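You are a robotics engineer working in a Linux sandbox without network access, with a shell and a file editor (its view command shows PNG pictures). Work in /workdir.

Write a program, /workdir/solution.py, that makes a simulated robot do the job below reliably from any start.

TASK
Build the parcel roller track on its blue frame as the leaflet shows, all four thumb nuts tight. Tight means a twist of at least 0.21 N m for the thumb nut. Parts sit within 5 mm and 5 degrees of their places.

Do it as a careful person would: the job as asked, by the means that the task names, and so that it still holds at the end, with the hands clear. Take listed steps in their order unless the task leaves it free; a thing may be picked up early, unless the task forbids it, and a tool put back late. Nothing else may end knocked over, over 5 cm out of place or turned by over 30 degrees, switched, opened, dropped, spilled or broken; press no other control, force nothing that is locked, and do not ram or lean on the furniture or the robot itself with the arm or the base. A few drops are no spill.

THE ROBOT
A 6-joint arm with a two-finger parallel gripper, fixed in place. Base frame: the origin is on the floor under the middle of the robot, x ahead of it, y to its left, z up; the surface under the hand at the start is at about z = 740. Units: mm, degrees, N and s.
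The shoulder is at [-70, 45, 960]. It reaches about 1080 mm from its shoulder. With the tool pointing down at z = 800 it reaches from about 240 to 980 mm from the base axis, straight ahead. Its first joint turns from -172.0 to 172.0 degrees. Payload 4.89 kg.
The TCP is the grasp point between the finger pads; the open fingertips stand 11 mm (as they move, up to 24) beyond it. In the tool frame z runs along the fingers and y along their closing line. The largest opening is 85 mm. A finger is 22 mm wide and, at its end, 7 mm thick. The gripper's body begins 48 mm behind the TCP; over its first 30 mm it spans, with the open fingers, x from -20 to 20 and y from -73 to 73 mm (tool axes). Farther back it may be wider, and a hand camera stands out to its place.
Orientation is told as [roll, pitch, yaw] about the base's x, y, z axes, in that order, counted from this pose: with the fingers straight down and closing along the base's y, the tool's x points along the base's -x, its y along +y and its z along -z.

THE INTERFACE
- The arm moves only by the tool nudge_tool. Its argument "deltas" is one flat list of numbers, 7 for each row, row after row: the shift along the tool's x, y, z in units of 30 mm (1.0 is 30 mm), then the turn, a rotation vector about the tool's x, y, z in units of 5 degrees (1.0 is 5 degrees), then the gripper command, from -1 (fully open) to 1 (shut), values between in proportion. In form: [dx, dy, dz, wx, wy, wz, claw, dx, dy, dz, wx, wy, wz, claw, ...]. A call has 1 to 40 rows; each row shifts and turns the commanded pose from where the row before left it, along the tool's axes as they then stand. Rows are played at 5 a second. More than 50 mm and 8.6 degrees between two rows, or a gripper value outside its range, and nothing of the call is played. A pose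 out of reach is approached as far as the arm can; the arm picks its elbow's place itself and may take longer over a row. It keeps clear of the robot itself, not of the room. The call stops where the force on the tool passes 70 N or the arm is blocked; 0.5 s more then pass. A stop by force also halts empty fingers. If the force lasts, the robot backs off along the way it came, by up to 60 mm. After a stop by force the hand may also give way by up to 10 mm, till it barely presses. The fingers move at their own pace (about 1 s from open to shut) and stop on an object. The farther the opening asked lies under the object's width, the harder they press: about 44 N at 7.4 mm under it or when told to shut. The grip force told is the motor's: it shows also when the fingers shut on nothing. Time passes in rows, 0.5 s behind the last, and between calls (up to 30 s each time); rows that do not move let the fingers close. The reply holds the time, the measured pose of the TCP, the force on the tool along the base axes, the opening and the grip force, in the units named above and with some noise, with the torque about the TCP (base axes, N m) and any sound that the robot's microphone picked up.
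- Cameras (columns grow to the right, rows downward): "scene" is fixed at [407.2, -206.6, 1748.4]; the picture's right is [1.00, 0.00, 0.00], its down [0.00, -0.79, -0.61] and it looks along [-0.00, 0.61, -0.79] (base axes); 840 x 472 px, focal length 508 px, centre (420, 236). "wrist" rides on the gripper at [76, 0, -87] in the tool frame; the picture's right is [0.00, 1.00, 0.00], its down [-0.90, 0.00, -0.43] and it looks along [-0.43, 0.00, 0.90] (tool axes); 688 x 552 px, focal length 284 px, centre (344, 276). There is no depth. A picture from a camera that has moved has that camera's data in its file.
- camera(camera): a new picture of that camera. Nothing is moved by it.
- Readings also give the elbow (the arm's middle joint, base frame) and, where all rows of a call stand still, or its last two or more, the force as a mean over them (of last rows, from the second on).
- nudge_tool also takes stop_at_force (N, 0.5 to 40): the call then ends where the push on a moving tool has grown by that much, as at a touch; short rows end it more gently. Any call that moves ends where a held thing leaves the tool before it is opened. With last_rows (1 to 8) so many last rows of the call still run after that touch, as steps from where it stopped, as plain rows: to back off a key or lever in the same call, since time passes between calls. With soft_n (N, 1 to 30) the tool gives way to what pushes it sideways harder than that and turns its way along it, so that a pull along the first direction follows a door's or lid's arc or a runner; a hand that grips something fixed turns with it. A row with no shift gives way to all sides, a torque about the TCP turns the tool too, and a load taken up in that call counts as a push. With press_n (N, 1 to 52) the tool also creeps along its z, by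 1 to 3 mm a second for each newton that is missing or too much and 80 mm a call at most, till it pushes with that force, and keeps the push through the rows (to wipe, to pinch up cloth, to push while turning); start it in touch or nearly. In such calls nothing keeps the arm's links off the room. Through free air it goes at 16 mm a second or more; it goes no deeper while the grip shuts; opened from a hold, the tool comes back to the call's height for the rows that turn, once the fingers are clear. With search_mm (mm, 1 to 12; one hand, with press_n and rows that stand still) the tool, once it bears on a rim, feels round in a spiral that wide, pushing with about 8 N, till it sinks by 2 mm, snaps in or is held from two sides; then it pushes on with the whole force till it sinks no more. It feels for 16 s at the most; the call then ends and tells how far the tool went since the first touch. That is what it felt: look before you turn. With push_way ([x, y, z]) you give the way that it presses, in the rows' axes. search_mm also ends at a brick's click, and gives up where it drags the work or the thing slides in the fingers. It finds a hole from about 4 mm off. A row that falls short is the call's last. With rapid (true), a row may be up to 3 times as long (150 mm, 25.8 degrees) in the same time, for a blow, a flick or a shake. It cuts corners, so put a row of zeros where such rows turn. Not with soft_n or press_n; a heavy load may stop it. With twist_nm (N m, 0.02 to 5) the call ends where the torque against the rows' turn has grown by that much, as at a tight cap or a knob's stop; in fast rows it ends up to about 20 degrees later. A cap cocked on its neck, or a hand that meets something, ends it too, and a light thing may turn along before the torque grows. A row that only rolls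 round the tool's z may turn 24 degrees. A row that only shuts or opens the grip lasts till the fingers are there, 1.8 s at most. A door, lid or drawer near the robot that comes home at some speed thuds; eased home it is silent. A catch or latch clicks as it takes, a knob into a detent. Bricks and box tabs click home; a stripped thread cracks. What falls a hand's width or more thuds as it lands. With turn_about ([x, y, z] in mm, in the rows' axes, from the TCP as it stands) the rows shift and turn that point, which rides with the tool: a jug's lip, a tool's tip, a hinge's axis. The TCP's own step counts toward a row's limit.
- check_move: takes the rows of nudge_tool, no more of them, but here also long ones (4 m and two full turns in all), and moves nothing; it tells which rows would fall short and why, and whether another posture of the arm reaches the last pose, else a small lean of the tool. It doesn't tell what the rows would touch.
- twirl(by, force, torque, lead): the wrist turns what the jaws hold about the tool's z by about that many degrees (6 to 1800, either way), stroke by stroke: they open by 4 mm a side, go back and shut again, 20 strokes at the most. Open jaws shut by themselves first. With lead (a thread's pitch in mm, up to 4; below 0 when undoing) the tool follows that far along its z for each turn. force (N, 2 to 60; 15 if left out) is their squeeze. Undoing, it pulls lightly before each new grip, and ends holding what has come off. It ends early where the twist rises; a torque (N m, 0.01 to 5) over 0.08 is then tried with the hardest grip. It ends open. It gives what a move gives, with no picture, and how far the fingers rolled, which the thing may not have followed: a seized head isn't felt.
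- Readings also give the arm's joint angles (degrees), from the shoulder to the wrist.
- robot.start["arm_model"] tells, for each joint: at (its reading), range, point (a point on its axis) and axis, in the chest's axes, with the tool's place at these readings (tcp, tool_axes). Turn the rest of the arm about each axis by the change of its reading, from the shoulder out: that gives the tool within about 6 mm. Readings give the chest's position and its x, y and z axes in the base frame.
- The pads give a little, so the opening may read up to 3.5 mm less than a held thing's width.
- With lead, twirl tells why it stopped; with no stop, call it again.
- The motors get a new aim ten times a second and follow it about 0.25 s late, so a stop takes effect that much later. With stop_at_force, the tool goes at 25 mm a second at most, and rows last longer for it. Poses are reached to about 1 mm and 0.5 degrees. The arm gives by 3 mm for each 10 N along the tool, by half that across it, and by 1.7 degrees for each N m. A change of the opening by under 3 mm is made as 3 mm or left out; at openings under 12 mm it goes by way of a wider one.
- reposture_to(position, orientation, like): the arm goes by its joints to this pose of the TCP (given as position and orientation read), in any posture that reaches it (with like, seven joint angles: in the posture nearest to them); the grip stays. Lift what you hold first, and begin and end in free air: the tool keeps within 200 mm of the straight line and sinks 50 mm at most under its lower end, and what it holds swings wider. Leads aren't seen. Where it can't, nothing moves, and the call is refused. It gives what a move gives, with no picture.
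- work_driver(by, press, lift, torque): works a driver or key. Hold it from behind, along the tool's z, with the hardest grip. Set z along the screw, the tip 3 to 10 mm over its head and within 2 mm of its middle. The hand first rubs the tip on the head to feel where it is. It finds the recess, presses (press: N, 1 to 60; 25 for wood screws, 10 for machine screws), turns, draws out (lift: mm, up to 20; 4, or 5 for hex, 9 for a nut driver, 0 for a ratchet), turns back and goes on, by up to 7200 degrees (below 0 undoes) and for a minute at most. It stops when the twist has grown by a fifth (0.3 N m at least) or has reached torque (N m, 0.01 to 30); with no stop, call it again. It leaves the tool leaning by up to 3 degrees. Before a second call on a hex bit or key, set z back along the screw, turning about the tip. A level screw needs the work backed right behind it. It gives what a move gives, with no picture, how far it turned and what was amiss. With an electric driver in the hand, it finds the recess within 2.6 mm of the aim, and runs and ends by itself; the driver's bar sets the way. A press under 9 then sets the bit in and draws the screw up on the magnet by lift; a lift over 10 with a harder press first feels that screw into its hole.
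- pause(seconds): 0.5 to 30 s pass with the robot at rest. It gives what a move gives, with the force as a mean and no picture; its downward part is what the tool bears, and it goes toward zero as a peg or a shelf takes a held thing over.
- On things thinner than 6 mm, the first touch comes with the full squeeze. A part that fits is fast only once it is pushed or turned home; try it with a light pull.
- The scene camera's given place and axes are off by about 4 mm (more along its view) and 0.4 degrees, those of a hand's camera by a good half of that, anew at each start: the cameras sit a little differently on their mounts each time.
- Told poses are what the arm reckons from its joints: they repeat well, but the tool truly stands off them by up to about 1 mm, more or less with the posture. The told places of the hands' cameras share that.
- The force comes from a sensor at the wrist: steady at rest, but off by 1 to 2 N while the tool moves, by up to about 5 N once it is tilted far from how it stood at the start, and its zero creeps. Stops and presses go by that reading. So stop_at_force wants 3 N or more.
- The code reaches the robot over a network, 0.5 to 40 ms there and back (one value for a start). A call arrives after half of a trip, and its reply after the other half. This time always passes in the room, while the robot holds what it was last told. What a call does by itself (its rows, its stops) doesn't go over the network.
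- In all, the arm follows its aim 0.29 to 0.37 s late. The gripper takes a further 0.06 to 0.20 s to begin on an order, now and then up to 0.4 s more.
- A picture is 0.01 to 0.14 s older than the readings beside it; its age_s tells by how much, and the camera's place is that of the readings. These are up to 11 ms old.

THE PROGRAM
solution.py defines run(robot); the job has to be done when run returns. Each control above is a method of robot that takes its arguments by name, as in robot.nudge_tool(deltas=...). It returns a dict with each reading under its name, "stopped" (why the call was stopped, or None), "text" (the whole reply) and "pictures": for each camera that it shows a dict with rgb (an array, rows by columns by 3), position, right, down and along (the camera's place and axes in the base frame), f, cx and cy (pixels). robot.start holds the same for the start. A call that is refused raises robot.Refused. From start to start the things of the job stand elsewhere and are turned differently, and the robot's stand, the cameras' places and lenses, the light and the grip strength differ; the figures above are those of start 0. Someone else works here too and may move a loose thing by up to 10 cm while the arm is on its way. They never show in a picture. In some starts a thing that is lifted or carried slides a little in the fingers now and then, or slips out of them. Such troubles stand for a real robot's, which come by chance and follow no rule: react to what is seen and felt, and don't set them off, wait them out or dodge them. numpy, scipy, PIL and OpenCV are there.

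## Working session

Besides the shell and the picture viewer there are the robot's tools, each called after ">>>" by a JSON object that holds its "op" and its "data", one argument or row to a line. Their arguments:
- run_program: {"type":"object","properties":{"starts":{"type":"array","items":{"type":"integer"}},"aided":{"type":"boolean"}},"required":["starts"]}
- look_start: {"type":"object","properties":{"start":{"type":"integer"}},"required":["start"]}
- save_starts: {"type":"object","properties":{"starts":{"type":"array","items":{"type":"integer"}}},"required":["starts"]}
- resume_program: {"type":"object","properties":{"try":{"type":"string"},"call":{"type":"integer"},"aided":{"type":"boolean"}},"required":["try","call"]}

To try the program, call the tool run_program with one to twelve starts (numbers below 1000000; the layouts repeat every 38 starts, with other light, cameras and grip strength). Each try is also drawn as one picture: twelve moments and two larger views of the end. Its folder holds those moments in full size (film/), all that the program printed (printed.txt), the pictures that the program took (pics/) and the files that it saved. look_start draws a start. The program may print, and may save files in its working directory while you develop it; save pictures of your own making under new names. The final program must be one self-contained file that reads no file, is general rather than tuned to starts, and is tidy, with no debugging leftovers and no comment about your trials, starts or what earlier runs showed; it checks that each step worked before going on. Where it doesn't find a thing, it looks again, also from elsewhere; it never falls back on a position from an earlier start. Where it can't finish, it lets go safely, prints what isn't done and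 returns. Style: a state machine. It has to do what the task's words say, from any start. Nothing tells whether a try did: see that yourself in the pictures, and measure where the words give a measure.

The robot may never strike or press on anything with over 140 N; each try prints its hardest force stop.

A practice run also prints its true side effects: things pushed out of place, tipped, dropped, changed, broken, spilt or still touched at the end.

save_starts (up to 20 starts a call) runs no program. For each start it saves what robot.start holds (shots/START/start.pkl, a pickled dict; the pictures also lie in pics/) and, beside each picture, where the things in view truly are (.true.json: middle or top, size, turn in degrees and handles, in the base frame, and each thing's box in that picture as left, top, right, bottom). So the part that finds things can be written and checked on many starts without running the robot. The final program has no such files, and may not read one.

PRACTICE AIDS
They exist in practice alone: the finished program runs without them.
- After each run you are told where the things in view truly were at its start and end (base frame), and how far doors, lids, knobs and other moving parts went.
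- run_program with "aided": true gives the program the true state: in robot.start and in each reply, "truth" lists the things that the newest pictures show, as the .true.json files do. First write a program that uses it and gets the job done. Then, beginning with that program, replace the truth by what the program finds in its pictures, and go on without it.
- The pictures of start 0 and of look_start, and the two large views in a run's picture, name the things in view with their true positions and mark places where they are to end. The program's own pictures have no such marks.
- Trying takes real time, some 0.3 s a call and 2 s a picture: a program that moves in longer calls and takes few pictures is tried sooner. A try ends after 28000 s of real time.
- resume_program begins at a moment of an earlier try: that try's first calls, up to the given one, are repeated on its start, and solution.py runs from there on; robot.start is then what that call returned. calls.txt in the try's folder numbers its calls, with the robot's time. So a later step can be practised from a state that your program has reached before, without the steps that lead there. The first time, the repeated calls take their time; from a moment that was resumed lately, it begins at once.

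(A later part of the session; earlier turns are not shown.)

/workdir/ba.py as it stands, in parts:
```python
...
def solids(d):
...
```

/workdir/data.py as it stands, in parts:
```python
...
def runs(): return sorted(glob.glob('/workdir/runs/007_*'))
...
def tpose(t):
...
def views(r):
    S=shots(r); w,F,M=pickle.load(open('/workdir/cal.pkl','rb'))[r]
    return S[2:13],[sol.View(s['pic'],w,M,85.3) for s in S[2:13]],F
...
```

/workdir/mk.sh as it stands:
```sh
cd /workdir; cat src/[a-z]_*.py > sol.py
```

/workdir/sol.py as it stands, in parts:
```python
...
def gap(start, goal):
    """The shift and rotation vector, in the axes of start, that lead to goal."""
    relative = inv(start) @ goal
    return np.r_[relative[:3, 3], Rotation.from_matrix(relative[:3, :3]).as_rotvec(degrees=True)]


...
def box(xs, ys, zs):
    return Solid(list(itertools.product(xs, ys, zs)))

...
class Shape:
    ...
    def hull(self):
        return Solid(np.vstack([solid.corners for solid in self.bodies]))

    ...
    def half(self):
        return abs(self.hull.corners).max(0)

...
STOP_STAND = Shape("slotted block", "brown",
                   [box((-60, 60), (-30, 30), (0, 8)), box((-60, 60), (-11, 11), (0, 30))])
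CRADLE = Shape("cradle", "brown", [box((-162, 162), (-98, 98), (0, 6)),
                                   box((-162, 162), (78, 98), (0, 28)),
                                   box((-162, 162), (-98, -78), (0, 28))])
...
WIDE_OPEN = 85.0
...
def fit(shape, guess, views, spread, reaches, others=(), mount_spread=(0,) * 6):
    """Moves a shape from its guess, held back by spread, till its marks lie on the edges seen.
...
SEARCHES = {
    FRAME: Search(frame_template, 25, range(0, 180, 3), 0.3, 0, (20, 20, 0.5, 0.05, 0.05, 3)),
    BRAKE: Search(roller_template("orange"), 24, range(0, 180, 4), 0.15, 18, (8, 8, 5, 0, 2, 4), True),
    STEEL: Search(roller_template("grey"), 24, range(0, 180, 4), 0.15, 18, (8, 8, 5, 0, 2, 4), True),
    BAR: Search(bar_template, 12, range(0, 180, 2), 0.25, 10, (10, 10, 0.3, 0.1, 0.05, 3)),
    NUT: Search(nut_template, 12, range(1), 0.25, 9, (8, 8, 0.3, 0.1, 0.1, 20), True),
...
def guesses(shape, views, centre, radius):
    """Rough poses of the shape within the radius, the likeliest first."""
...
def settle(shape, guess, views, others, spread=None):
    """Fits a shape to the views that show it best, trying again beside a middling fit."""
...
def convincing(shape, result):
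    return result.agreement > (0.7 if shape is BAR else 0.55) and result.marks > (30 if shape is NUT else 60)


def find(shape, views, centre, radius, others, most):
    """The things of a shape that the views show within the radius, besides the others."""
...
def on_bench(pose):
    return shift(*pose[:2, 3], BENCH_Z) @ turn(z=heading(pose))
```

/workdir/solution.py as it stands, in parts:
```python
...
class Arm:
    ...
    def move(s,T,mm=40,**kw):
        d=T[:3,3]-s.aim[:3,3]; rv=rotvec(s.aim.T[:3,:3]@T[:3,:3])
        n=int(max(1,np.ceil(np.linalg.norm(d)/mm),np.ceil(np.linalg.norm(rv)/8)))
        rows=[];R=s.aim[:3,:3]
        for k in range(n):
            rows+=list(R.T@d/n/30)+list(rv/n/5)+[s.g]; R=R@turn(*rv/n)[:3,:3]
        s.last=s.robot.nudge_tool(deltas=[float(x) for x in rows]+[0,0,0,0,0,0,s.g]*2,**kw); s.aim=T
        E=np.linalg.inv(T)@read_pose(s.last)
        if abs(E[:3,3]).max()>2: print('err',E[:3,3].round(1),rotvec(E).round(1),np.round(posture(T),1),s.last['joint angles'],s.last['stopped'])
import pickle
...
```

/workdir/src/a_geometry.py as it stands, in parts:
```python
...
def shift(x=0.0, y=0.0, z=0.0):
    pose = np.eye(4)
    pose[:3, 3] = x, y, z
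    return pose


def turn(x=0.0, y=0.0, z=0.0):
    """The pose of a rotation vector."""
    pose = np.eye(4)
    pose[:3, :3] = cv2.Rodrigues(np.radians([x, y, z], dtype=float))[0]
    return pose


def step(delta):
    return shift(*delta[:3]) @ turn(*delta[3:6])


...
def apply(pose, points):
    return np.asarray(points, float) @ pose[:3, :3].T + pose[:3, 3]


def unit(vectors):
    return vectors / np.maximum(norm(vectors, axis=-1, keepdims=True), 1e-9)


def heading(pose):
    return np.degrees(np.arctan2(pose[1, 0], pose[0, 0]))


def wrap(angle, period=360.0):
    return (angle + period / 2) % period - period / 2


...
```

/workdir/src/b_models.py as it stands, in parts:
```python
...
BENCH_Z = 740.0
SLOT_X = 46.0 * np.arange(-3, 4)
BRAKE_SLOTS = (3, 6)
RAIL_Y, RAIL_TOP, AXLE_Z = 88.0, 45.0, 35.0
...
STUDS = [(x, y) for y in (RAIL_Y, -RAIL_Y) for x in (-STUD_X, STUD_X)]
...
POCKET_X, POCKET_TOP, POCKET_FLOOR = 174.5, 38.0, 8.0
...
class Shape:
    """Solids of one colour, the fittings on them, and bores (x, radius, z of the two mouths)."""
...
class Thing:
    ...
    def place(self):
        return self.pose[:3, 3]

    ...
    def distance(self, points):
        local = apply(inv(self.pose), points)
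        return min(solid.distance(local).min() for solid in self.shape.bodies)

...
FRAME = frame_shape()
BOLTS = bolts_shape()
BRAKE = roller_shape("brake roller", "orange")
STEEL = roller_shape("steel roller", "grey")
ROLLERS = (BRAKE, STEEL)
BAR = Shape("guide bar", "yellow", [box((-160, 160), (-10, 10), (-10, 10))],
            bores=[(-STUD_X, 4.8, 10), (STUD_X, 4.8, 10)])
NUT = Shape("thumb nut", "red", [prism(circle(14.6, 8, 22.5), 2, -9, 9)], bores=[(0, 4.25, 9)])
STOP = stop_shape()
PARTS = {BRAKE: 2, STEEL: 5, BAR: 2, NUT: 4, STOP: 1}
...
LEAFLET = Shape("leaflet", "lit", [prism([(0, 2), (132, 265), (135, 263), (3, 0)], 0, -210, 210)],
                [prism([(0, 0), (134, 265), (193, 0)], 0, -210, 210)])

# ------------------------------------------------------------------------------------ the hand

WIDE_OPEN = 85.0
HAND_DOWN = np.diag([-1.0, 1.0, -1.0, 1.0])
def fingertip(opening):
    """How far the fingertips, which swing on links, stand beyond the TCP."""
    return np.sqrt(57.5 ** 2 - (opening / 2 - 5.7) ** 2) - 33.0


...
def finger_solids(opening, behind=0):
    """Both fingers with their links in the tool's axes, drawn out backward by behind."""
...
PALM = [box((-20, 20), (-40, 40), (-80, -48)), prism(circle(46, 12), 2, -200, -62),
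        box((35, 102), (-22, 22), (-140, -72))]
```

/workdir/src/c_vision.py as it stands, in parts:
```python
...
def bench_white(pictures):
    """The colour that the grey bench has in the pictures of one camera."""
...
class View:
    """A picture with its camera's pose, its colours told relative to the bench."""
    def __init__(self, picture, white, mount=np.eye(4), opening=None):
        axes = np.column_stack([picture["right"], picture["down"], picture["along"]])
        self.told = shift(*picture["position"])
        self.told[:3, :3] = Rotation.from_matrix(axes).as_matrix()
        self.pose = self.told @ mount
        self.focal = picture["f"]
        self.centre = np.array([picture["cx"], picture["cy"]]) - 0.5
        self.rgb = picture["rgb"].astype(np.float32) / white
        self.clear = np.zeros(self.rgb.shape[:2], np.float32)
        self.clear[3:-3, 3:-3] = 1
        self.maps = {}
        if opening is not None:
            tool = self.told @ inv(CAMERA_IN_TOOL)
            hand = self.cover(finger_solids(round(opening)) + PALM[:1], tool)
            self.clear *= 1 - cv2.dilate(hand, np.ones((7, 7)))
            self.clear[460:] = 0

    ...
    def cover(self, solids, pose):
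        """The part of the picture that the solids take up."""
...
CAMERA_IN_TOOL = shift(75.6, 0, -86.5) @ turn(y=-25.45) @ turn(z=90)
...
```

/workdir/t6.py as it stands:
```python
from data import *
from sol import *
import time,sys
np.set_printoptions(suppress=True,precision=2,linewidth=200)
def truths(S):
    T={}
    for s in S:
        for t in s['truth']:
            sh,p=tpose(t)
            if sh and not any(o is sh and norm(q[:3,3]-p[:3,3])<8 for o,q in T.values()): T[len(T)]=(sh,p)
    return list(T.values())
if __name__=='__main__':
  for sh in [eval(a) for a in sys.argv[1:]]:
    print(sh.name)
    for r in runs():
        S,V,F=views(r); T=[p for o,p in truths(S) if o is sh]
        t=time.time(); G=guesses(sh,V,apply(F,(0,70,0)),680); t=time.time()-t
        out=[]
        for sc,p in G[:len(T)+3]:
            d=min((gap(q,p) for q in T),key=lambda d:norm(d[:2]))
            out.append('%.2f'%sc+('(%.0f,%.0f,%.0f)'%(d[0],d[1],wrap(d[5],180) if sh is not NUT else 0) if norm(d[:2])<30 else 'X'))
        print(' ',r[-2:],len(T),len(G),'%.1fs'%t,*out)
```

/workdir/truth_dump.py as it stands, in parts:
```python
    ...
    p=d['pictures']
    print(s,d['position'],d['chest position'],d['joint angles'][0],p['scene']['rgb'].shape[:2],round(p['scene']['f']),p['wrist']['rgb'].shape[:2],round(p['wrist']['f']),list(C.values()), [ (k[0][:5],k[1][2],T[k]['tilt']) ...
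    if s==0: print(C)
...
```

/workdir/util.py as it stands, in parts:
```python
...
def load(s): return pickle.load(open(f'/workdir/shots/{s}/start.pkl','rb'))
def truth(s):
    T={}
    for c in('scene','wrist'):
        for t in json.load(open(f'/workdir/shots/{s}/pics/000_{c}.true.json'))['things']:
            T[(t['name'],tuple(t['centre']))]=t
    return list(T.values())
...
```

```bash
cd /workdir; python3 - <<'E'
s=open('src/b_models.py').read()
s=s.replace('''# ------------------------------------------------------------------------------------ the hand
''','''BENCH_X, BENCH_FRONT, BENCH_BACK = 570.0, -220.0, 480.0
WALLS = Shape("walls", "grey", [box((-BENCH_X - 300, -BENCH_X), (-900, 900), (-100, 1000)),
                                box((-900, 900), (BENCH_BACK, BENCH_BACK + 300), (-100, 1000))])

# The leaflet's steps: each part with its seat on the frame.
SEATS = [
    *[(BRAKE, shift(SLOT_X[slot], 0, AXLE_Z) @ turn(z=90)) for slot in BRAKE_SLOTS],
    *[(STEEL, shift(x, 0, AXLE_Z) @ turn(z=90)) for slot, x in enumerate(SLOT_X) if slot not in BRAKE_SLOTS],
    *[(BAR, shift(0, y, RAIL_TOP + 10)) for y in (RAIL_Y, -RAIL_Y)],
    *[(NUT, shift(x, y, RAIL_TOP + 29)) for x, y in STUDS],
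    (STOP, shift(POCKET_X, 0, POCKET_FLOOR + 42.5) @ turn(z=90)),
]

# ------------------------------------------------------------------------------------ the hand
''')
s+='''

def hand(x, y, z, yaw, pitch=0.0):
    """A tool pose with the fingers down; a pitch above zero tips them toward the camera's side."""
    return shift(x, y, z) @ turn(z=yaw) @ HAND_DOWN @ turn(y=pitch)
'''
open('src/b_models.py','w').write(s)
E
cat > src/f_plan.py <<'E'


# ------------------------------------------------------------------------------------ planning

SHOULDER = np.array([60.0, 0.0, 960.0])
UP = np.array([0.0, 0.0, 1.0])
TRAVEL_Z = BENCH_Z + 103
LOOK_BACK = 125.0


class Posture:
    """How the arm stands for a tool pose: its stretch, its wrist's roll and balls along its links."""

    def __init__(self, tool):
        along = tool[:3, 2]
        wrist = tool[:3, 3] - 242 * along - SHOULDER
        self.radius = norm(wrist[:2])
        swing = np.arctan2(wrist[1], wrist[0]) - np.arcsin(min(1, 134 / self.radius))
        left = np.array([-np.sin(swing), np.cos(swing), 0])
        ahead = unit(np.cross(along, left))
        forearm = wrist - 134 * left - 100 * ahead
        self.swing, self.span = np.degrees(swing), norm(forearm)
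        self.roll = np.degrees(np.arctan2(tool[:3, 1] @ ahead, -tool[:3, 0] @ ahead))
        self.balls = SHOULDER + [wrist + 60 * along, wrist, wrist - 100 * ahead, forearm + 67 * left,
                                 forearm, 0.9 * forearm + 15 * UP]
        self.sound = self.span < 803 and self.radius > 255 and abs(self.roll) < 165


def path(start, goal, pace, swing=8.4):
    """Poses along a straight line, turning the way round that the wrist allows."""
    first, last = Posture(start), Posture(goal)
    wanted = (last.swing - first.swing) - (last.roll - first.roll)
    yaw = wanted + wrap(heading(goal @ turn(z=90)) - heading(start @ turn(z=90)) - wanted)
    tilt = gap(start, turn(z=-yaw) @ goal)[3:]
    line = goal[:3, 3] - start[:3, 3]
    count = int(max(norm(line) / pace, (abs(yaw) + norm(tilt)) / swing)) + 1
    poses = [turn(z=yaw * part) @ start @ turn(*tilt * part) for part in np.arange(1, count + 1) / count]
    for k, pose in enumerate(poses, 1):
        pose[:3, 3] = start[:3, 3] + line * k / count
    return poses


@lru_cache(maxsize=None)
def hand_wire(opening):
    return np.vstack([solid.wire for solid in finger_solids(opening) + PALM])


def headroom(tool, points, things):
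    """The room between the tall things and the arm, with points that ride on the tool."""
    points, balls = apply(tool, points), Posture(tool).balls
    return min(min(thing.distance(points), thing.distance(balls) - 56)
               for thing in things if thing.shape in (LEAFLET, WALLS))


def finger_room(tool, opening, obstacles, behind=0):
    """The room between the hand, on its way in along its axis, and a cloud of obstacle points."""
    points = apply(inv(tool), obstacles)
    points = points[(abs(points[:, :2] - (30, 0)) < 90).all(1) & (points[:, 2] < 36)]
    room = 12.0
    for solid in finger_solids(opening, behind) + PALM:
        near = ((points > solid.corners.min(0) - room) & (points < solid.corners.max(0) + room)).all(1)
        room = solid.distance(points[near]).min(initial=room)
    return room


def raised(tool, points):
    """The tool's pose lifted, if need be, till points that ride on it pass over the low things."""
    return shift(z=max(0, TRAVEL_Z - apply(tool, points)[:, 2].min())) @ tool


def route(start, goal, points, things, frame):
    """Waypoints that keep clear of the leaflet: the straight way, or one bent toward the robot."""
    def drawn_in(tool):
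        return shift(*-frame[:3, 1] * np.clip(apply(inv(frame), tool[:3, 3])[1] + 20, 0, None)) @ tool

    def room(waypoints):
        poses = [pose for a, b in zip([start, *waypoints], waypoints) for pose in path(a, b, 35, 15)]
        return min(15, *(headroom(pose, points, things) for pose in poses))

    first, last = raised(start, points), raised(goal, points)
    best, most = None, -np.inf
    for middle in [], [drawn_in(first)], [drawn_in(last)], [drawn_in(first), drawn_in(last)]:
        waypoints = [first, *middle, last, goal]
        if (free := room(waypoints)) > most + 1:
            best, most = waypoints, free
        if most >= 15:
            break
    return best if most > 0 else None


@dataclass
class Grasp:
    """The tool's pose in a part's axes, the opening to come in with, and how awkward it is."""
    tool: np.ndarray
    opening: int
    cost: float
    fit_for_seat: bool


def width(shape):
    return {BAR: 20, NUT: 27, STOP: 8}.get(shape, 28)


@lru_cache(maxsize=None)
def grasps(shape):
    """The ways to hold a shape. Depth is how far the fingertips reach below its middle."""
    pitches, rolls, headings = (0, -10, 10, -20, 20, -30, 30), (0, -8, 8, -16, 16), (0, 180)
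    if shape in ROLLERS:
        offsets, depths, margins = (0, -15, 15, -30, 30, -45, 45, -56, 56), (8, 5, 3), (10, 6)
        rolls = (0, -8, 8, -16, 16, -22, 22)
    elif shape is BAR:
        offsets, depths, margins, rolls = (18, 35, 55, 75, 100), (3, 0), (12, 6), (0,)
    elif shape is NUT:
        offsets, depths, margins, rolls = (0, -4, -8), (5, 1), (12, 6), (0,)
        headings = range(0, 360, 45)
    else:
        offsets, depths, margins, rolls = (0, -20, 20), (-12, -22), (22, 12), (0,)
    found = []
    for yaw, offset, roll, pitch, depth, margin in itertools.product(
            headings, offsets, rolls, pitches, depths, margins):
        tool = (turn(z=yaw) @ shift(-offset) @ turn(x=roll) @ HAND_DOWN @ turn(y=pitch)
                @ shift(z=depth - fingertip(width(shape))))
        cost = ((offset / 15) ** 2 * (1 if shape is not NUT else 40) + (pitch / 10) ** 2 + (roll / 8) ** 2
                + 2 * depths.index(depth) + 1.5 * margins.index(margin))
        exact = {NUT: pitch == 0 and offset == 0, BAR: offset < 60 and abs(pitch) <= 20}.get(shape, True)
        found.append(Grasp(tool, width(shape) + margin, cost, exact))
    return sorted(found, key=lambda grasp: grasp.cost)


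def cloud(things, centre):
    """Points on the things round a place."""
    points = np.vstack([thing.skin for thing in things if thing.shape is not WALLS])
    return points[norm(points[:, :2] - centre[:2], axis=1) < 240]


def grasp_room(tool, shape, opening, things, obstacles):
    """The least room that the hand has on its way to a grasp; below zero if the arm can't make it."""
    back = tool @ shift(z=-LOOK_BACK)
    stations = tool, shift(z=35) @ tool, back, shift(z=35) @ back
    if not all(Posture(station).sound for station in stations):
        return -np.inf
    tips = np.vstack([solid.corners for size in (opening, width(shape)) for solid in finger_solids(size)[:2]])
    if apply(tool, tips)[:, 2].min() < BENCH_Z + 2:
        return -np.inf
    room = finger_room(tool, opening, obstacles, 60)
    if room > 0:
        room = min(room, *(headroom(station, hand_wire(opening), things) / 3 for station in stations))
    return room


def seatings(shape, in_hand, seat):
    """The tool poses that bring a held part to its seat."""
    yaws = range(0, 360, 45) if shape is NUT else (0, 180)
    poses = [seat @ turn(z=yaw) @ inv(in_hand) for yaw in yaws]
    return [pose for pose in poses if Posture(pose).sound and Posture(shift(z=110) @ pose).sound]


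def choose_grasp(part, things, now, accept=lambda grasp: True):
    """The easiest grasp that has room and is accepted, with its cost; None if there is none."""
    obstacles, roll = cloud(things, part.place), Posture(now).roll
    best, least = None, np.inf
    for grasp in grasps(part.shape):
        if grasp.cost > least:
            break
        tool = part.pose @ grasp.tool
        room = grasp_room(tool, part.shape, grasp.opening, things, obstacles)
        if room > 0.3:
            posture = Posture(tool)
            cost = (grasp.cost + 1.5 * max(0, 4 - room) ** 2 + abs(posture.roll - roll) / 200
                    + max(0, posture.span - 780) / 12)
            if cost < least and accept(grasp):
                best, least = grasp, cost
    return best, least
E
sh mk.sh; cat > t11.py <<'E'
from t6 import *
rough=pickle.load(open('rough.pkl','rb'))
def tilted(sh,p,t,others):
    if sh in ROLLERS and t['tilt']:
        c=[p@turn(y=s*t['tilt']) for s in(1,-1)]
        return max(c,key=lambda q:min(o.distance(Thing(sh,q).skin) for o in others))
    return p
def world(L):
    _,x,y,yaw=rough[L]; F=shift(x,y,740)@turn(z=yaw)
    T=truth(L); fixed=[Thing(FRAME,F),Thing(BOLTS,F),Thing(WALLS,F)]+[Thing(*tpose(t)) for t in T if tpose(t)[0] and tpose(t)[0] not in PARTS]
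    loose=[Thing(tpose(t)[0],tilted(*tpose(t),t,fixed)) for t in T if tpose(t)[0] in PARTS]
    return F,fixed,loose
if __name__=='__main__':
  for L in range(38):
    F,fixed,loose=world(L); out=[]; t=time.time()
    for p in loose:
        g,c=choose_grasp(p,fixed+[o for o in loose if o is not p],F@hand(0,0,200,90))
        if g is None or c>6 or not g.fit_for_seat:
            o=[o for o in fixed+loose if o is not p]
            out.append((p.shape.name,apply(inv(F),p.place)[:2].round(),round(c,1),None if g is None else (g.fit_for_seat,g.tool[0,3].round(),np.degrees(np.arcsin(g.tool[:2,2])).round(),round(grasp_room(p.pose@g.tool,p.shape,g.opening,o,cloud(o,p.place)),1))))
    s=load(L); print(L,len(loose),'%.1fs'%(time.time()-t),apply(inv(F),s['position']).round())
    for o in out: print('     ',*o)
E
python3 t11.py
```

```text
0 14 1.7s [-207. -194.  296.]
      guide bar [199. -23.] 44.6 (False, np.float64(-100.0), array([0., 0.]), np.float64(10.8))
      thumb nut [ 83. -68.] 26.5 (False, np.float64(-0.0), array([ 0., 30.]), np.float64(2.4))
1 14 0.4s [198.  26. 345.]
      guide bar [186.  -9.] 58.4 (False, np.float64(-104.0), array([10.,  0.]), np.float64(1.1))
2 14 0.2s [-149.  -52.  349.]
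      guide bar [207.  -7.] 24.1 (True, np.float64(51.0), array([10., -0.]), np.float64(1.8))
3 14 0.5s [  -3. -180.  363.]
      guide bar [208. -31.] 44.6 (False, np.float64(100.0), array([0., 0.]), np.float64(11.7))
4 14 0.1s [466. -36. 298.]
5 14 0.1s [-284.  -65.  289.]
6 14 0.1s [145. -98. 341.]
      steel roller [-389.  201.] 6.4 (True, np.float64(0.0), array([ -0., -16.]), np.float64(12.0))
7 14 0.2s [214.  -9. 325.]
8 14 0.2s [ 24. -44. 292.]
9 14 0.1s [  28. -204.  343.]
10 14 0.4s [ 61. -33. 319.]
      guide bar [291. -11.] 7.4 (True, np.float64(22.0), array([-10.,   0.]), np.float64(2.8))
11 14 0.3s [ 63. -61. 288.]
      steel roller [-363.  257.] 6.0 (True, np.float64(3.0), array([-10.,  -8.]), np.float64(12.0))
      guide bar [209. -35.] 44.5 (False, np.float64(-100.0), array([0., 0.]), np.float64(10.9))
12 14 0.3s [-179. -148.  276.]
      brake roller [-384.  267.] 11.9 (True, np.float64(-19.0), array([ 10., -16.]), np.float64(12.0))
      thumb nut [148. -12.] 3.4 (False, np.float64(-4.0), array([0., 0.]), np.float64(5.1))
13 14 0.1s [125. -91. 315.]
14 14 0.1s [-361. -203.  271.]
      steel roller [-289.  293.] 6.3 (True, np.float64(18.0), array([-10., -16.]), np.float64(12.0))
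15 14 0.1s [  25. -190.  281.]
16 14 0.1s [-344. -104.  271.]
      steel roller [-376.  244.] 6.2 (True, np.float64(18.0), array([-10., -16.]), np.float64(12.0))
17 14 0.1s [ 187. -116.  364.]
      thumb nut [ 68. -55.] 1.0 (False, np.float64(-2.0), array([7., 7.]), np.float64(5.1))
18 14 0.1s [-361. -224.  281.]
19 14 0.2s [-200. -117.  334.]
      guide bar [209. -40.] 8.4 (True, np.float64(-35.0), array([0., 0.]), np.float64(3.4))
20 14 0.1s [273. -89. 294.]
21 14 0.1s [ 157. -168.  367.]
      thumb nut [343. 210.] 1.1 (False, np.float64(-3.0), array([10.,  0.]), np.float64(12.0))
22 14 0.1s [ 77. -90. 344.]
23 14 0.2s [  85. -144.  359.]
      steel roller [-302.  206.] 8.1 (True, np.float64(-12.0), array([-10., -16.]), np.float64(12.0))
24 14 0.9s [-236. -312.  316.]
      steel roller [-301.  293.] 8.9 (True, np.float64(-15.0), array([ 0., 16.]), np.float64(12.0))
      thumb nut [ 116. -110.] 17.9 (False, np.float64(3.0), array([0., 0.]), np.float64(1.1))
25 13 0.1s [ 323. -119.  269.]
      steel roller [-337.  234.] 6.6 (True, np.float64(0.0), array([ 0., 16.]), np.float64(12.0))
26 14 0.4s [ 53.  27. 332.]
      guide bar [204. -14.] 45.6 (False, np.float64(-104.0), array([10.,  0.]), np.float64(5.0))
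27 14 0.3s [-147. -268.  295.]
      steel roller [-309.  275.] 16.3 (True, np.float64(-25.0), array([30., -7.]), np.float64(12.0))
28 14 0.1s [-119. -109.  341.]
29 14 0.3s [ 66. -40. 353.]
      thumb nut [ 88. -63.] 4.2 (False, np.float64(0.0), array([ -0., -10.]), np.float64(3.6))
30 14 0.1s [ 280. -134.  368.]
31 14 0.1s [-68. -78. 353.]
32 14 0.1s [-141. -151.  346.]
33 14 0.6s [-289. -254.  280.]
      brake roller [-378.  276.] 22.4 (True, np.float64(45.0), array([ -0., -22.]), np.float64(12.0))
      thumb nut [126. -62.] 4.0 (False, np.float64(5.0), array([-7., -7.]), np.float64(3.9))
34 14 0.3s [-271. -324.  322.]
      thumb nut [146. -19.] 3.4 (False, np.float64(4.0), array([0., 0.]), np.float64(5.1))
35 14 0.2s [148. -36. 332.]
      thumb nut [ 13. -55.] 1.1 (False, np.float64(3.0), array([-10.,   0.]), np.float64(3.8))
36 14 0.1s [-112.  -65.  279.]
      thumb nut [384. 257.] 1.1 (False, np.float64(-0.0), array([ 0., 10.]), np.float64(11.6))
37 14 0.3s [263. -87. 304.]
      steel roller [-353.  239.] 14.6 (True, np.float64(-34.0), array([10., 16.]), np.float64(12.0))
```

```bash
cd /workdir; cat > src/g_arm.py <<'E'


# ------------------------------------------------------------------------------------ the arm


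class Mishap(Exception):
    """A step didn't go as planned; the job takes stock and tries again."""


class Arm:
    """Moves the tool to poses and takes pictures. Its poses agree with those of the wrist camera."""

    def __init__(self, robot):
        self.robot, self.reading = robot, robot.start
        self.bias = np.eye(4)
        self.white, self.mount = bench_white([robot.start["pictures"]["wrist"]]), np.eye(4)
        self.claw = -1.0
        self.view_of(robot.start["pictures"]["wrist"])
        self.aim = self.pose

    @property
    def pose(self):
        pose = shift(*self.reading["position"]) @ shift(*self.bias[:3, 3])
        pose[:3, :3] = self.bias[:3, :3] @ self.told_axes()
        return pose

    def told_axes(self):
        turned = Rotation.from_euler("xyz", self.reading["orientation"], degrees=True).as_matrix()
        return turned @ HAND_DOWN[:3, :3]

    @property
    def opening(self):
        return self.reading["grip_width"]

    def view_of(self, picture):
        view = View(picture, self.white, self.mount, self.opening)
        self.bias[:3, 3] += 0.5 * (view.tool[:3, 3] - self.pose[:3, 3])
        self.bias[:3, :3] = view.tool[:3, :3] @ self.told_axes().T
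        return view

    def look(self):
        return self.view_of(self.robot.camera(camera="wrist")["pictures"]["wrist"])

    def play(self, poses, **options):
        """Sends poses as rows. Returns why the robot stopped short, or None."""
        for first in range(0, len(poses), 40):
            chunk, deltas = poses[first:first + 40], []
            for before, after in zip([self.aim, *chunk], chunk):
                deltas += [*gap(before, after) / (30, 30, 30, 5, 5, 5), self.claw]
            self.reading = self.robot.nudge_tool(deltas=[float(value) for value in deltas], **options)
            self.aim = chunk[-1]
            if self.reading["stopped"]:
                self.aim = self.pose
                return self.reading["stopped"]
        return None

    def move(self, *waypoints, pace=45.0, rest=2):
        """Goes through free air."""
        poses = [self.aim]
        for waypoint in waypoints:
            if abs(gap(poses[-1], waypoint)).max() > 0.01:
                poses += path(poses[-1], waypoint, pace)
        if stopped := self.play(poses[1:] + poses[-1:] * rest):
            raise Mishap(f"the arm stopped on its way: {stopped}")
        error = gap(self.aim, self.pose)
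        if rest and (norm(error[:3]) > 1.5 or norm(error[3:]) > 0.7):
            self.aim = self.pose

    def trim(self, goal, mm=0.25, degrees=0.12):
        """Goes to a nearby pose and corrects what the arm falls short of it."""
        for _ in range(5):
            error = gap(self.pose, goal)
            if abs(error[:3]).max() < mm and abs(error[3:]).max() < degrees:
                break
            self.move(self.aim @ step(error), pace=15)

    def feel(self, goal, force, pace=5.0):
        """Goes toward a pose till it touches something. Returns whether it did."""
        stopped = self.play(path(self.aim, goal, pace), stop_at_force=force)
        if stopped and "force" not in stopped and "touch" not in stopped:
            raise Mishap(f"the arm stopped on its way: {stopped}")
        return bool(stopped)

    def set_claw(self, opening):
        self.claw = float(np.clip(1 - 2 * opening / WIDE_OPEN, -1, 1))

    def grip(self, opening):
        self.set_claw(opening)
        self.play([self.aim])
E
python3 - <<'E'
s=open('/workdir/src/c_vision.py').read()
s=s.replace('''            tool = self.told @ inv(CAMERA_IN_TOOL)
            hand = self.cover(finger_solids(round(opening)) + PALM[:1], tool)
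            self.clear *= 1 - cv2.dilate(hand, np.ones((7, 7)))
''','''            self.tool = self.told @ inv(CAMERA_IN_TOOL)
            fingers = self.cover(finger_solids(round(opening)) + PALM[:1], self.tool)
            self.clear *= 1 - cv2.dilate(fingers, np.ones((7, 7)))
''')
open('/workdir/src/c_vision.py','w').write(s)
E
cat > t12.py <<'E'
from t6 import *
# leaflet from fewer views; frame from start pictures
for r in runs():
    S,V,F=views(r); T=[p for o,p in truths(S) if o is LEAFLET][0]; out=[]
    for idx in ([0,1,2,3,4],[0,1,2,3,4,5,6],[0,1,2,3,4,5,6,10]):
        got=find(LEAFLET,[V[i] for i in idx],apply(F,(0,230,0)),200,[Thing(FRAME,F)],1)
        out.append(gap(T,got[0].pose)[[0,1,5]].round() if got else None)
    print(r[-2:],*out)
rough=pickle.load(open('rough.pkl','rb'))
for L in range(38):
    s=load(L); V=[View(s['pictures']['scene'],bench_white([s['pictures']['scene']])),View(s['pictures']['wrist'],bench_white([s['pictures']['wrist']]),opening=85.3)]
    t=time.time(); G=guesses(FRAME,V,np.array(s['position']),800); _,x,y,yaw=rough[L]
    print(L,'%.1fs'%(time.time()-t),[round(float(g[0]),2) for g in G[:3]],gap(shift(x,y,740)@turn(z=yaw),G[0][1])[[0,1,5]].round())
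E
sh mk.sh; python3 t12.py
```

```text
42 [-1.  2. -0.] [-0.  2. -0.] [-0.  2. -0.]
45 [ 3.  3. -0.] [ 3.  3. -0.] [ 3.  3. -0.]
46 [-0.  2. -0.] [-0.  2. -0.] [-0.  2. -0.]
48 [1. 3. 0.] [1. 3. 0.] [1. 3. 0.]
52 [1. 3. 0.] [1. 3. 0.] [1. 3. 0.]
54 [-1.  2. -0.] [-1.  1. -0.] [-1.  1. -0.]
58 [-1.  4. -0.] [-1.  4. -0.] [-1.  4. -0.]
66 [1. 2. 0.] [1. 2. 0.] [1. 2. 0.]
72 [ 0.  4. -0.] [ 0.  4. -0.] [ 0.  4. -0.]
75 [-0.  3.  0.] [19.  3.  0.] [19.  3.  0.]
0 0.6s [0.82, 0.47, 0.45] [ -0.  -2. 180.]
1 0.6s [0.87, 0.54, 0.46] [  -8.   -2. -177.]
2 0.6s [0.93, 0.51, 0.5] [ -8.  -0. 180.]
3 0.6s [0.57, 0.41, 0.39] [ -6.   0. 180.]
4 0.6s [0.52, 0.36, 0.3] [ 10.  -0. 180.]
5 0.6s [0.95, 0.53, 0.5] [ -1.  -2. 177.]
6 0.6s [0.91, 0.49, 0.47] [ -2.  -8. 180.]
7 0.7s [0.86, 0.51, 0.45] [  -6.    7. -177.]
8 0.6s [0.92, 0.52, 0.5] [  3.  -2. 180.]
9 0.6s [0.97, 0.55, 0.53] [ -2.  -3. 180.]
10 0.6s [0.92, 0.61, 0.5] [  1.   0. 180.]
11 0.6s [0.9, 0.53, 0.51] [  3.  -1. 180.]
12 0.6s [0.92, 0.49, 0.47] [ -2.  -4. 180.]
13 0.6s [0.88, 0.48, 0.43] [ -1.   2. 180.]
14 0.6s [0.94, 0.54, 0.51] [  8.  -2. 180.]
15 0.7s [0.49, 0.45, 0.44] [  1.  -4. 180.]
16 0.7s [0.94, 0.54, 0.5] [  4.   1. 180.]
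17 0.7s [0.93, 0.58, 0.51] [  1.   4. 180.]
18 0.6s [0.92, 0.55, 0.53] [ 11.  -2. 180.]
19 0.7s [0.89, 0.5, 0.49] [  1.  -3. 180.]
20 0.6s [0.7, 0.46, 0.46] [ -5.   0. 177.]
21 0.6s [0.91, 0.52, 0.49] [  1.  -3. 180.]
22 0.7s [0.9, 0.5, 0.46] [ -1.   0. 180.]
23 0.6s [0.96, 0.55, 0.52] [  1.  -6. 180.]
24 0.7s [0.95, 0.53, 0.52] [ -2.   0. 180.]
25 0.7s [0.39, 0.33, 0.33] [ 11.  -5. 180.]
26 0.8s [0.9, 0.5, 0.47] [ -0.  -4. 177.]
27 0.7s [0.96, 0.54, 0.53] [  9.  -0. 177.]
28 0.8s [0.94, 0.51, 0.5] [ -5.  -4. 180.]
29 0.8s [0.95, 0.53, 0.53] [ -2.  -4. 180.]
30 0.8s [0.9, 0.52, 0.5] [   2.    2. -177.]
31 0.8s [0.94, 0.53, 0.51] [ -2.   0. 180.]
32 0.8s [0.93, 0.5, 0.5] [  -2.   -3. -177.]
33 0.8s [0.88, 0.48, 0.46] [  8.  -5. 180.]
34 0.7s [0.88, 0.5, 0.49] [  8.  -4. 180.]
35 0.7s [0.78, 0.46, 0.41] [-14.  -0. 180.]
36 0.7s [0.92, 0.5, 0.47] [   5.  -11. -177.]
37 0.7s [0.92, 0.51, 0.49] [ -4.  -3. 180.]
```

```bash
cd /workdir; cat > src/h_bench.py <<'E'


# ------------------------------------------------------------------------------------ the bench


class Bench:
    """What is known of the work place: the frame, the props, and the loose and the fitted parts."""

    def __init__(self, frame):
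        self.frame = frame
        self.fixed = [Thing(shape, frame) for shape in (FRAME, BOLTS, WALLS)]
        self.seats = [Thing(shape, frame @ seat) for shape, seat in SEATS]
        self.props, self.loose, self.fitted = [], [], []

    def things(self, *besides):
        every = self.fixed + self.props + self.loose + self.fitted
        return [thing for thing in every if thing not in besides]

    def lacking(self, shape):
        return PARTS.get(shape, 1) - sum(thing.shape is shape for thing in self.things())

    def discover(self, shapes, views):
        """Adds the things of these shapes that the views show and that aren't known yet."""
        for shape in shapes:
            if self.lacking(shape) > 0:
                middle, radius = ((0, 230, 0), 220) if shape is LEAFLET else ((0, 100, 0), 680)
                found = find(shape, views, apply(self.frame, middle), radius, self.things(), self.lacking(shape))
                (self.loose if shape in PARTS else self.props).extend(found)
                if shape is STOP and found:
                    self.props = [prop for prop in self.props if prop.shape is not STOP_STAND]
                    self.props.append(Thing(STOP_STAND, on_bench(found[0].pose)))

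    def follow(self, part, view):
        """Measures a loose part anew, and looks round if it was moved. Returns whether it was seen."""
        others = self.things(part)
        x, y, z, *tilts, yaw = SEARCHES[part.shape].spread
        result = settle(part.shape, part.pose, [view], others, (x, y, min(z, 0.7), *np.minimum(tilts, 0.5), yaw))
        if convincing(part.shape, result):
            part.pose = result.pose
            return True
        found = find(part.shape, [view], part.place, 150, others, 1)
        if found:
            part.pose = found[0].pose
        return bool(found)

    def refresh(self, view, *besides):
        """Follows the loose parts that a picture should show but doesn't."""
        for part in self.loose:
            if part not in besides and norm(part.place[:2] - view.pose[:2, 3]) < 280:
                result = fit(part.shape, part.pose, [view], (2, 2, 1, 0, 0.5, 1), (4, 2), self.things(part))
                if result.marks > 30 and result.agreement < 0.3:
                    self.follow(part, view)

    def inside_frame(self, part):
        points = apply(inv(self.frame) @ part.pose, part.shape.solids[0].wire)
        return (abs(points[:, :2]) < (183, 96)).all(1).any()

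    def built_before(self, shape):
        """The parts that may stand on the frame when one of this shape is fetched."""
        last = max(index for index, seat in enumerate(self.seats) if seat.shape is shape)
        return self.seats[:last]

    def seatable(self, shape, grasp):
        """Whether a part held so can be brought to the next seat of its kind."""
        seat = next(seat for seat in self.seats if seat.shape is shape and seat not in self.fitted)
        return grasp.fit_for_seat and bool(self.seatings(seat, inv(grasp.tool)))

    def seatings(self, seat, in_hand):
        obstacles = cloud(self.fixed + self.fitted, seat.place)
        return [tool for tool in seatings(seat.shape, in_hand, seat.pose)
                if finger_room(tool, width(seat.shape), obstacles) > 0]

    def parking(self, part, in_hand, now):
        """The nearest free place for a held part, from where it can be taken well later on."""
        shape, others = part.shape, self.things(part)
        later = others + [seat for seat in self.built_before(shape) if seat not in others]
        keep_off = [thing for thing in later if thing.shape not in (BOLTS, WALLS)]
        here, spots = inv(self.frame) @ part.pose, []
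        for x, y, yaw in itertools.product(range(-460, 500, 20), range(-180, 320, 20), (heading(here), 0, 90)):
            turned = wrap(yaw - heading(here), 180)
            spot = shift(x, y, shape.half[2]) @ turn(z=heading(here) + turned)
            spots.append((norm(spot[:2, 3] - here[:2, 3]) + 2 * abs(turned), spot))
        for _, spot in sorted(spots, key=lambda entry: entry[0]):
            outline = apply(spot, shape.hull.corners)
            if outline[:, 1].min() < BENCH_FRONT + 22 or abs(outline[:, 0]).max() > BENCH_X - 40:
                continue
            parked = Thing(shape, self.frame @ spot)
            points = apply(parked.pose, shape.hull.wire)
            if any(thing.shape.hull.distance(apply(inv(thing.pose), points)).min() < 18 for thing in keep_off):
                continue
            for pose in parked.pose, parked.pose @ turn(z=180):
                room = grasp_room(pose @ inv(in_hand), shape, width(shape) + 10, others, cloud(others, parked.place))
                if room > 3 and choose_grasp(parked, later, now, lambda grasp: grasp.fit_for_seat)[1] < 5:
                    return pose
        return None
E
cat > src/i_job.py <<'E'


# ------------------------------------------------------------------------------------ the job
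# Views are hand poses in the frame's axes: x, y, z, yaw, pitch.

FRAME_VIEWS = [(0, 30, 210, 90, 0), (130, 0, 170, 0, 0), (0, -60, 150, 90, -20), (-130, 0, 170, 180, 0),
               (0, -10, 190, 90, 20)]
BENCH_VIEWS = [(-350, -110, 230, 90, 8), (-350, 60, 230, 90, 0), (-300, 190, 200, 110, -20),
               (0, 120, 220, 90, -15), (370, 150, 230, 90, -5), (370, -80, 230, 90, 5)]
CLOSER_VIEWS = [(380, -40, 170, 150, 0), (330, 200, 180, 60, -15), (120, -110, 170, 30, 0),
                (-120, -110, 170, 150, 0), (-380, -60, 170, 30, 0), (-330, 150, 170, 60, -20),
                (0, 0, 170, 0, 0)]
LEAD_IN = {BRAKE: 14, STEEL: 14, BAR: 32, NUT: 12, STOP: 30}
NUT_TORQUE, NUT_PITCH = 0.3, 1.25
MOST_MISHAPS = 14


class Job:
    """Each state is a method that does one step, checks it and returns the next state."""

    def __init__(self, robot):
        self.robot, self.arm = robot, Arm(robot)
        self.bench = None
        self.views = []
        self.part = self.seat = self.grasp = self.in_hand = None
        self.tight = []
        self.mishaps = 0

    def run(self):
        state = self.find_frame
        while state:
            try:
                state = state()
            except (Mishap, self.robot.Refused) as mishap:
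                print(f"{state.__name__}: {mishap}")
                self.mishaps += 1
                state = self.recover if self.mishaps < MOST_MISHAPS else self.finish

    # ---- helpers

    def riders(self):
        """Points on the hand and on what it holds, in the tool's axes."""
        points = hand_wire(round(self.arm.opening))
        if self.in_hand is not None:
            points = np.vstack([points, apply(self.in_hand, self.part.shape.hull.wire)])
        return points

    def travel(self, goal):
        waypoints = route(self.arm.aim, goal, self.riders(), self.bench.things(), self.bench.frame)
        if waypoints is None:
            raise Mishap("there is no free way past the leaflet")
        self.arm.move(*waypoints, pace=45 if self.in_hand is None else 30)

    def tour(self, stations):
        """Takes a picture at each station, or as near to it as the arm safely gets."""
        views = []
        self.arm.set_claw(WIDE_OPEN)
        for station in stations:
            tool = self.bench.frame @ hand(*station)
            for _ in range(30):
                posture = Posture(tool)
                if posture.sound and headroom(tool, hand_wire(85), self.bench.things()) > 15:
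                    self.travel(tool)
                    views.append(self.arm.look())
                    break
                tool = shift(*tool[:2, 3] * (0.02 if posture.radius < 300 else -0.01)) @ tool
        return views

    def measure_in_hand(self):
        """Looks how the part sits in the fingers. Returns the picture."""
        view, shape = self.arm.look(), self.part.shape
        if abs(self.arm.opening - width(shape)) > 5:
            self.in_hand = None
            raise Mishap(f"the {shape.name} is not in the fingers")
        spread = {NUT: (4, 0.5, 3, 0.1, 1, 0.1), BAR: (6, 0.5, 2, 0.1, 4, 0.5),
                  STOP: (5, 0.5, 5, 0.3, 4, 0.5)}.get(shape, (6, 0.5, 2, 0, 4, 0.5))
        result = settle(shape, view.tool @ self.in_hand, [view], [], spread)
        if result.agreement < 0.45:
            raise Mishap(f"the {shape.name} isn't seen in the fingers")
        self.in_hand = inv(view.tool) @ result.pose
        self.part.pose = result.pose
        return view

    # ---- states

    def find_frame(self):
        scene = self.robot.start["pictures"]["scene"]
        views = [View(scene, bench_white([scene])), self.arm.view_of(self.robot.start["pictures"]["wrist"])]
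        found = guesses(FRAME, views, self.arm.pose[:3, 3], 800)
        bearing = np.degrees(np.arctan2(*self.arm.pose[1::-1, 3]))
        for swing in 0, 0, 30, -30, 60, -60:
            if found and not swing:
                bearing = np.degrees(np.arctan2(*found[0][1][1::-1, 3]))
            lookout = turn(z=bearing + swing) @ hand(560, 0, BENCH_Z + 320, 0)
            self.arm.move(shift(z=lookout[2, 3] - self.arm.aim[2, 3]) @ self.arm.aim, lookout)
            scene = self.robot.camera(camera="scene")["pictures"]["scene"]
            views = [View(scene, bench_white([scene])), self.arm.look()]
            found = guesses(FRAME, views, lookout[:3, 3], 800)
            if found and found[0][0] > 0.65:
                frame = found[0][1]
                self.bench = Bench(frame if frame[:2, 1] @ frame[:2, 3] > 0 else frame @ turn(z=180))
                return self.calibrate
        raise Mishap("the blue frame isn't in sight")

    def calibrate(self):
        """Fits the frame and the camera's seat on its mount to pictures from several sides."""
        self.arm.move(self.bench.frame @ hand(0, 0, 290, 90), rest=0)
        self.views = self.tour(FRAME_VIEWS)
        play = (3, 3, 3, 0.3, 0.3, 0.3)
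        rough = fit(FRAME, self.bench.frame, self.views, SEARCHES[FRAME].spread, (20, 14, 9, 6), (), play)
        fine = fit(FRAME, on_bench(rough.pose), self.views, (20, 20, 1, 0.1, 0.1, 3), (4, 3, 2, 2),
                   [Thing(BOLTS, rough.pose)], play)
        if fine.agreement < 0.5:
            self.bench = None
            raise Mishap("the frame doesn't match its model")
        self.arm.mount = self.arm.mount @ rough.mount @ fine.mount
        self.bench = Bench(fine.pose)
        self.bench.discover([LEAFLET], self.views)
        return self.survey

    def survey(self):
        bench = self.bench
        bench.loose = []
        for stations in BENCH_VIEWS, CLOSER_VIEWS:
            self.views += self.tour(stations)
            bench.discover([LEAFLET, CRADLE, *reversed(PARTS)], self.views)
            if not any(bench.lacking(shape) for shape in PARTS):
                break
        self.views = []
        return self.choose

    def choose(self):
        """Picks the next part: first those that are in the way, then by the leaflet."""
        bench, now = self.bench, self.arm.pose
        self.seat = next((seat for seat in bench.seats if seat not in bench.fitted), None)
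        if self.seat is None:
            return self.finish
        shape = self.seat.shape

        def cost(part, seated):
            accept = (lambda grasp: bench.seatable(shape, grasp)) if seated else (lambda grasp: True)
            return choose_grasp(part, bench.things(part), now, accept)[1]

        def in_the_way(part):
            later = bench.fixed + bench.built_before(part.shape)
            return bench.inside_frame(part) or (part.shape is not shape and choose_grasp(part, later, now)[0] is None)

        wanted = [part for part in bench.loose if part.shape is shape]
        blockers = [part for part in bench.loose if in_the_way(part)]
        if len(blockers) == 1 and blockers[0] in wanted:
            wanted, blockers = blockers, []
        last = [part for part in blockers if part in wanted][:1]
        for parts, seated in (([part for part in blockers if part not in last], False), (last, False),
                              (wanted, True), (wanted, False)):
            costs = [cost(part, seated) for part in parts]
            if min(costs, default=np.inf) < np.inf:
                self.part = parts[int(np.argmin(costs))]
                self.seat = self.seat if seated else None
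                return self.approach
        raise Mishap(f"no {shape.name} can be taken")

    def approach(self):
        """Comes to the part in two steps, measuring it and its neighbours at each."""
        arm, bench, part = self.arm, self.bench, self.part
        near = fingertip(40) + 22
        stage, stages = 0, (LOOK_BACK, near, 0)
        for _ in range(8):
            self.grasp, _ = choose_grasp(part, bench.things(part), arm.pose,
                                         lambda grasp: not self.seat or bench.seatable(part.shape, grasp))
            if self.grasp is None:
                self.back_off()
                return self.choose
            tool = part.pose @ self.grasp.tool
            error = gap(arm.pose, tool)
            if norm(error[:2]) > (25, 25, 6)[stage] or norm(error[3:]) > (20, 20, 6)[stage]:
                self.back_off()
                stage = 0
            if stages[stage] == 0:
                return self.take
            if stage == 0:
                self.travel(tool @ shift(z=-LOOK_BACK))
            else:
                arm.set_claw(self.grasp.opening)
                arm.move(tool @ shift(z=-arm_gap(arm.aim, tool)), tool @ shift(z=-near), pace=25, rest=3)
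            view = arm.look()
            if not bench.follow(part, view):
                raise Mishap(f"the {part.shape.name} isn't where it was")
            bench.refresh(view, part)
            stage += 1
        raise Mishap(f"the {part.shape.name} can't be approached")

    def back_off(self):
        """Draws the empty hand out along its fingers till it clears the low things."""
        aim = self.arm.aim
        rise = raised(aim, self.riders())[2, 3] - aim[2, 3]
        if rise > 1:
            self.arm.move(aim @ shift(z=rise / aim[2, 2]), rest=0)

    def take(self):
        arm, part = self.arm, self.part
        tool = part.pose @ self.grasp.tool
        arm.set_claw(self.grasp.opening)
        arm.move(tool @ shift(z=-arm_gap(arm.aim, tool)), rest=1)
        if arm.feel(tool, 8) and gap(arm.pose, tool)[2] > 2.5:
            raise Mishap(f"the fingers met something beside the {part.shape.name}")
        arm.move(tool)
        self.in_hand = inv(arm.pose) @ part.pose
        arm.grip(0)
        if abs(arm.opening - width(part.shape)) > 4:
            self.in_hand = None
            raise Mishap(f"the fingers closed to {arm.opening:.0f} mm on the {part.shape.name}")
        self.in_hand[1, 3] = 0
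        return self.carry if self.seat else self.park

    def lift(self):
        self.arm.move(shift(z=35) @ self.arm.aim, pace=15)
        self.measure_in_hand()

    def park(self):
        """Sets the held part down out of the way."""
        arm, part = self.arm, self.part
        spot = self.bench.parking(part, self.in_hand, arm.pose)
        if spot is None:
            raise Mishap(f"there is no free place for the {part.shape.name}")
        self.lift()
        self.travel(raised(spot @ inv(self.in_hand), self.riders()))
        self.measure_in_hand()
        tool = spot @ inv(self.in_hand)
        arm.move(shift(z=15) @ tool, pace=25, rest=0)
        arm.feel(shift(z=-2) @ tool, 4, pace=3)
        part.pose = spot
        self.let_go(10)
        return self.choose

    def let_go(self, margin):
        self.arm.grip(width(self.part.shape) + margin)
        self.in_hand = None
        self.back_off()

    def carry(self):
        self.lift()
        options = self.bench.seatings(self.seat, self.in_hand)
        if not options:
            self.seat = None
            return self.park
        roll = Posture(self.arm.pose).roll
        tool = min(options, key=lambda option: abs(Posture(option).roll - roll) + abs(Posture(option).roll) / 2)
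        self.travel(raised(tool, self.riders()))
        return self.set_in

    def seating(self):
        """The tool pose that seats the held part, from a new picture of it and of the frame."""
        bench, view = self.bench, self.measure_in_hand()
        others = bench.things(bench.fixed[0], bench.fixed[2])
        frame = fit(FRAME, bench.frame, [view], (0.3, 0.3, 0.01, 0.01, 0.01, 0.05), (3, 2), others).pose
        seat = frame @ inv(bench.frame) @ self.seat.pose
        options = [seat @ turn(z=yaw) @ inv(self.in_hand) for yaw in range(0, 360, 45 if self.part.shape is NUT else 180)]
        return min(options, key=lambda option: norm(gap(self.arm.pose, option)[3:]))

    def set_in(self):
        arm, shape = self.arm, self.part.shape
        hover = LEAD_IN[shape] + 5
        arm.move(shift(z=hover + 3) @ self.seating(), pace=25)
        for _ in range(3):
            tool = self.seating()
            arm.trim(shift(z=hover) @ tool)
            arm.feel(shift(z=-hover - 1.5) @ arm.aim, 5, pace=3)
            short = arm.pose[2, 3] - tool[2, 3]
            print('short', short)
            if shape is NUT:
                return self.screw
            if short < 2:
                self.bench.loose.remove(self.part)
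                self.bench.fitted.append(self.seat)
                self.let_go(6)
                return self.choose
            arm.move(shift(z=hover + 3) @ tool, pace=15)
        raise Mishap(f"the {shape.name} doesn't go in")

    def screw(self):
        return None

    def recover(self):
        return None

    def finish(self):
        return None


def arm_gap(aim, tool):
    return gap(aim, tool)[2]


def run(robot):
    Job(robot).run()
E
cat > dev_tail.py <<'E'


# ---- development logging
import pickle, time, traceback
np.set_printoptions(suppress=True, precision=2, linewidth=200)
_LOG = []
class _Robot:
    def __init__(s, r): s.r = r; s.start = r.start; s.Refused = r.Refused; s.n = 0; s.t = 0; s.truth = None; s.pics = 0
    def __getattr__(s, name):
        def call(**k):
            rep = getattr(s.r, name)(**k); s.n += 1
            s.t = rep.get('time_s', s.t)
            if rep.get('truth'): s.truth = rep['truth']
            opts = {a: b for a, b in k.items() if a != 'deltas'}
            if name == 'camera': s.pics += 1
            elif opts or rep.get('stopped') or name != 'nudge_tool':
                extra = [l for l in rep['text'].split('\n') if l.split(':')[0] not in ('time_s', 'position', 'orientation', 'ft_force', 'wrist_torque', 'grip_width', 'gripper_force', 'joint angles', 'elbow', 'chest position', 'chest axes')]
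                print(f'      #{s.n} {name} {opts} rows={len(k.get("deltas", ())) // 7} z={rep["position"][2]} F={rep["ft_force"]} T={rep["wrist_torque"]} w={rep["grip_width"]}', ' | '.join(extra)[:400])
            return rep
        return call
def _wrap(name):
    f = getattr(Job, name)
    def g(self):
        r = self.robot
        print(f'[{r.t:.0f}s #{r.n} pic{r.pics} cpu{time.process_time():.0f}] {name}', self.part.shape.name if self.part else '', apply(inv(self.bench.frame), self.part.place).round() if self.part and self.bench else '')
        _LOG.append((r.n, name, _snapshot(self)))
        return f(self)
    g.__name__ = name; setattr(Job, name, g)
_SH = {s.name: s for s in (FRAME, BOLTS, WALLS, BRAKE, STEEL, BAR, NUT, STOP, STOP_STAND, CRADLE, LEAFLET)}
def _snapshot(j):
    b, a = j.bench, j.arm
    if not b: return None
    T = lambda ts: [(t.shape.name, t.pose.copy()) for t in ts]
    return dict(frame=b.frame, props=T(b.props), loose=T(b.loose), fitted=[b.seats.index(s) for s in b.fitted], tight=[b.seats.index(s) for s in j.tight],
                part=b.loose.index(j.part) if j.part in b.loose else None, seat=b.seats.index(j.seat) if j.seat else None, in_hand=None if j.in_hand is None else j.in_hand.copy(),
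                grasp=None if j.grasp is None else dict(vars(j.grasp)), arm=dict(bias=a.bias.copy(), white=a.white, mount=a.mount, claw=a.claw, aim=a.aim.copy()))
def _restore(j, s):
    b = j.bench = Bench(s['frame']); T = lambda ts: [Thing(_SH[n], p) for n, p in ts]
    b.props, b.loose, b.fitted = T(s['props']), T(s['loose']), [b.seats[i] for i in s['fitted']]
    j.tight = [b.seats[i] for i in s['tight']]
    j.part = None if s['part'] is None else b.loose[s['part']]; j.seat = None if s['seat'] is None else b.seats[s['seat']]
    j.in_hand = s['in_hand']; j.grasp = s['grasp'] and Grasp(**s['grasp']); vars(j.arm).update(s['arm'])
for _n in _STATES: _wrap(_n)
_mih = Job.measure_in_hand
def _m(self):
    before = self.in_hand.copy(); v = _mih(self)
    f = fit(self.part.shape, self.part.pose, [v], (1e-3,) * 6, (2,))
    print(f'      pic{self.robot.pics} in hand', gap(before, self.in_hand), f'agree {f.agreement:.2f}/{f.marks} w={self.arm.opening} F={self.arm.reading["ft_force"]}')
    return v
Job.measure_in_hand = _m
_fol = Bench.follow
def _f(self, part, view):
    before = part.pose.copy(); ok = _fol(self, part, view)
    f = fit(part.shape, part.pose, [view], (1e-3,) * 6, (2,), self.things(part))
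    print('      follow', part.shape.name, ok, gap(before, part.pose), f'agree {f.agreement:.2f}/{f.marks}')
    return ok
Bench.follow = _f
_trim = Arm.trim
def _t(self, goal, *a, **k):
    n = self.robot.n; _trim(self, goal, *a, **k); print('      trim', self.robot.n - n, gap(self.pose, goal))
Arm.trim = _t
def run(robot):
    r = _Robot(robot); t = time.time()
    try:
        if _RESUME:
            r.start = dict(r.start); r.start['pictures'] = robot.camera(camera='wrist')['pictures']
            j = Job(r); _restore(j, pickle.loads(_RESUME[2])); r.n = _RESUME[0] + 1
            j.find_frame = getattr(j, _RESUME[1])
        else:
            j = Job(r)
        j.run()
    except Exception:
        traceback.print_exc(file=__import__('sys').stdout)
    pickle.dump(_LOG, open('states.pkl', 'wb'))
    print(f'END sim {r.t:.0f}s real {time.time() - t:.0f}s cpu {time.process_time():.0f} calls {r.n} pics {r.pics}')
E
cat > mkdev.py <<'E'
# usage: mkdev.py [run_dir call_number [state]]  -> solution.py with logging (and a restored state for resume_program)
import sys,glob,pickle,re,os
os.system('sh /workdir/mk.sh')
src=open('/workdir/sol.py').read(); res=None
states=sorted(set(re.findall(r'return self\.(\w+)\b(?!\()(?![.\[])',src)+re.findall(r'else self\.(\w+)\n',src)+['find_frame','recover','finish']))
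job=src[src.index('class Job'):]
states=[s for s in states if f'def {s}(self):' in job]
if len(sys.argv)>2:
    L=pickle.load(open(glob.glob(f'/workdir/runs/{sys.argv[1]}*/states.pkl')[0],'rb'))
    n,name,s=[e for e in L if e[0]==int(sys.argv[2])][-1]
    res=(n,sys.argv[3] if len(sys.argv)>3 else name,pickle.dumps(s))
extra=open('/workdir/dev_extra.py').read() if os.path.exists('/workdir/dev_extra.py') else ''
open('/workdir/solution.py','w').write(src+'\n'+extra+f'\n_STATES={states!r}\n_RESUME={res!r}\n'+open('/workdir/dev_tail.py').read())
print(states,res and res[:2])
E
python3 mkdev.py; python3 -c "import solution"
```

```text
['approach', 'calibrate', 'carry', 'choose', 'find_frame', 'finish', 'park', 'recover', 'screw', 'set_in', 'survey', 'take'] None
```

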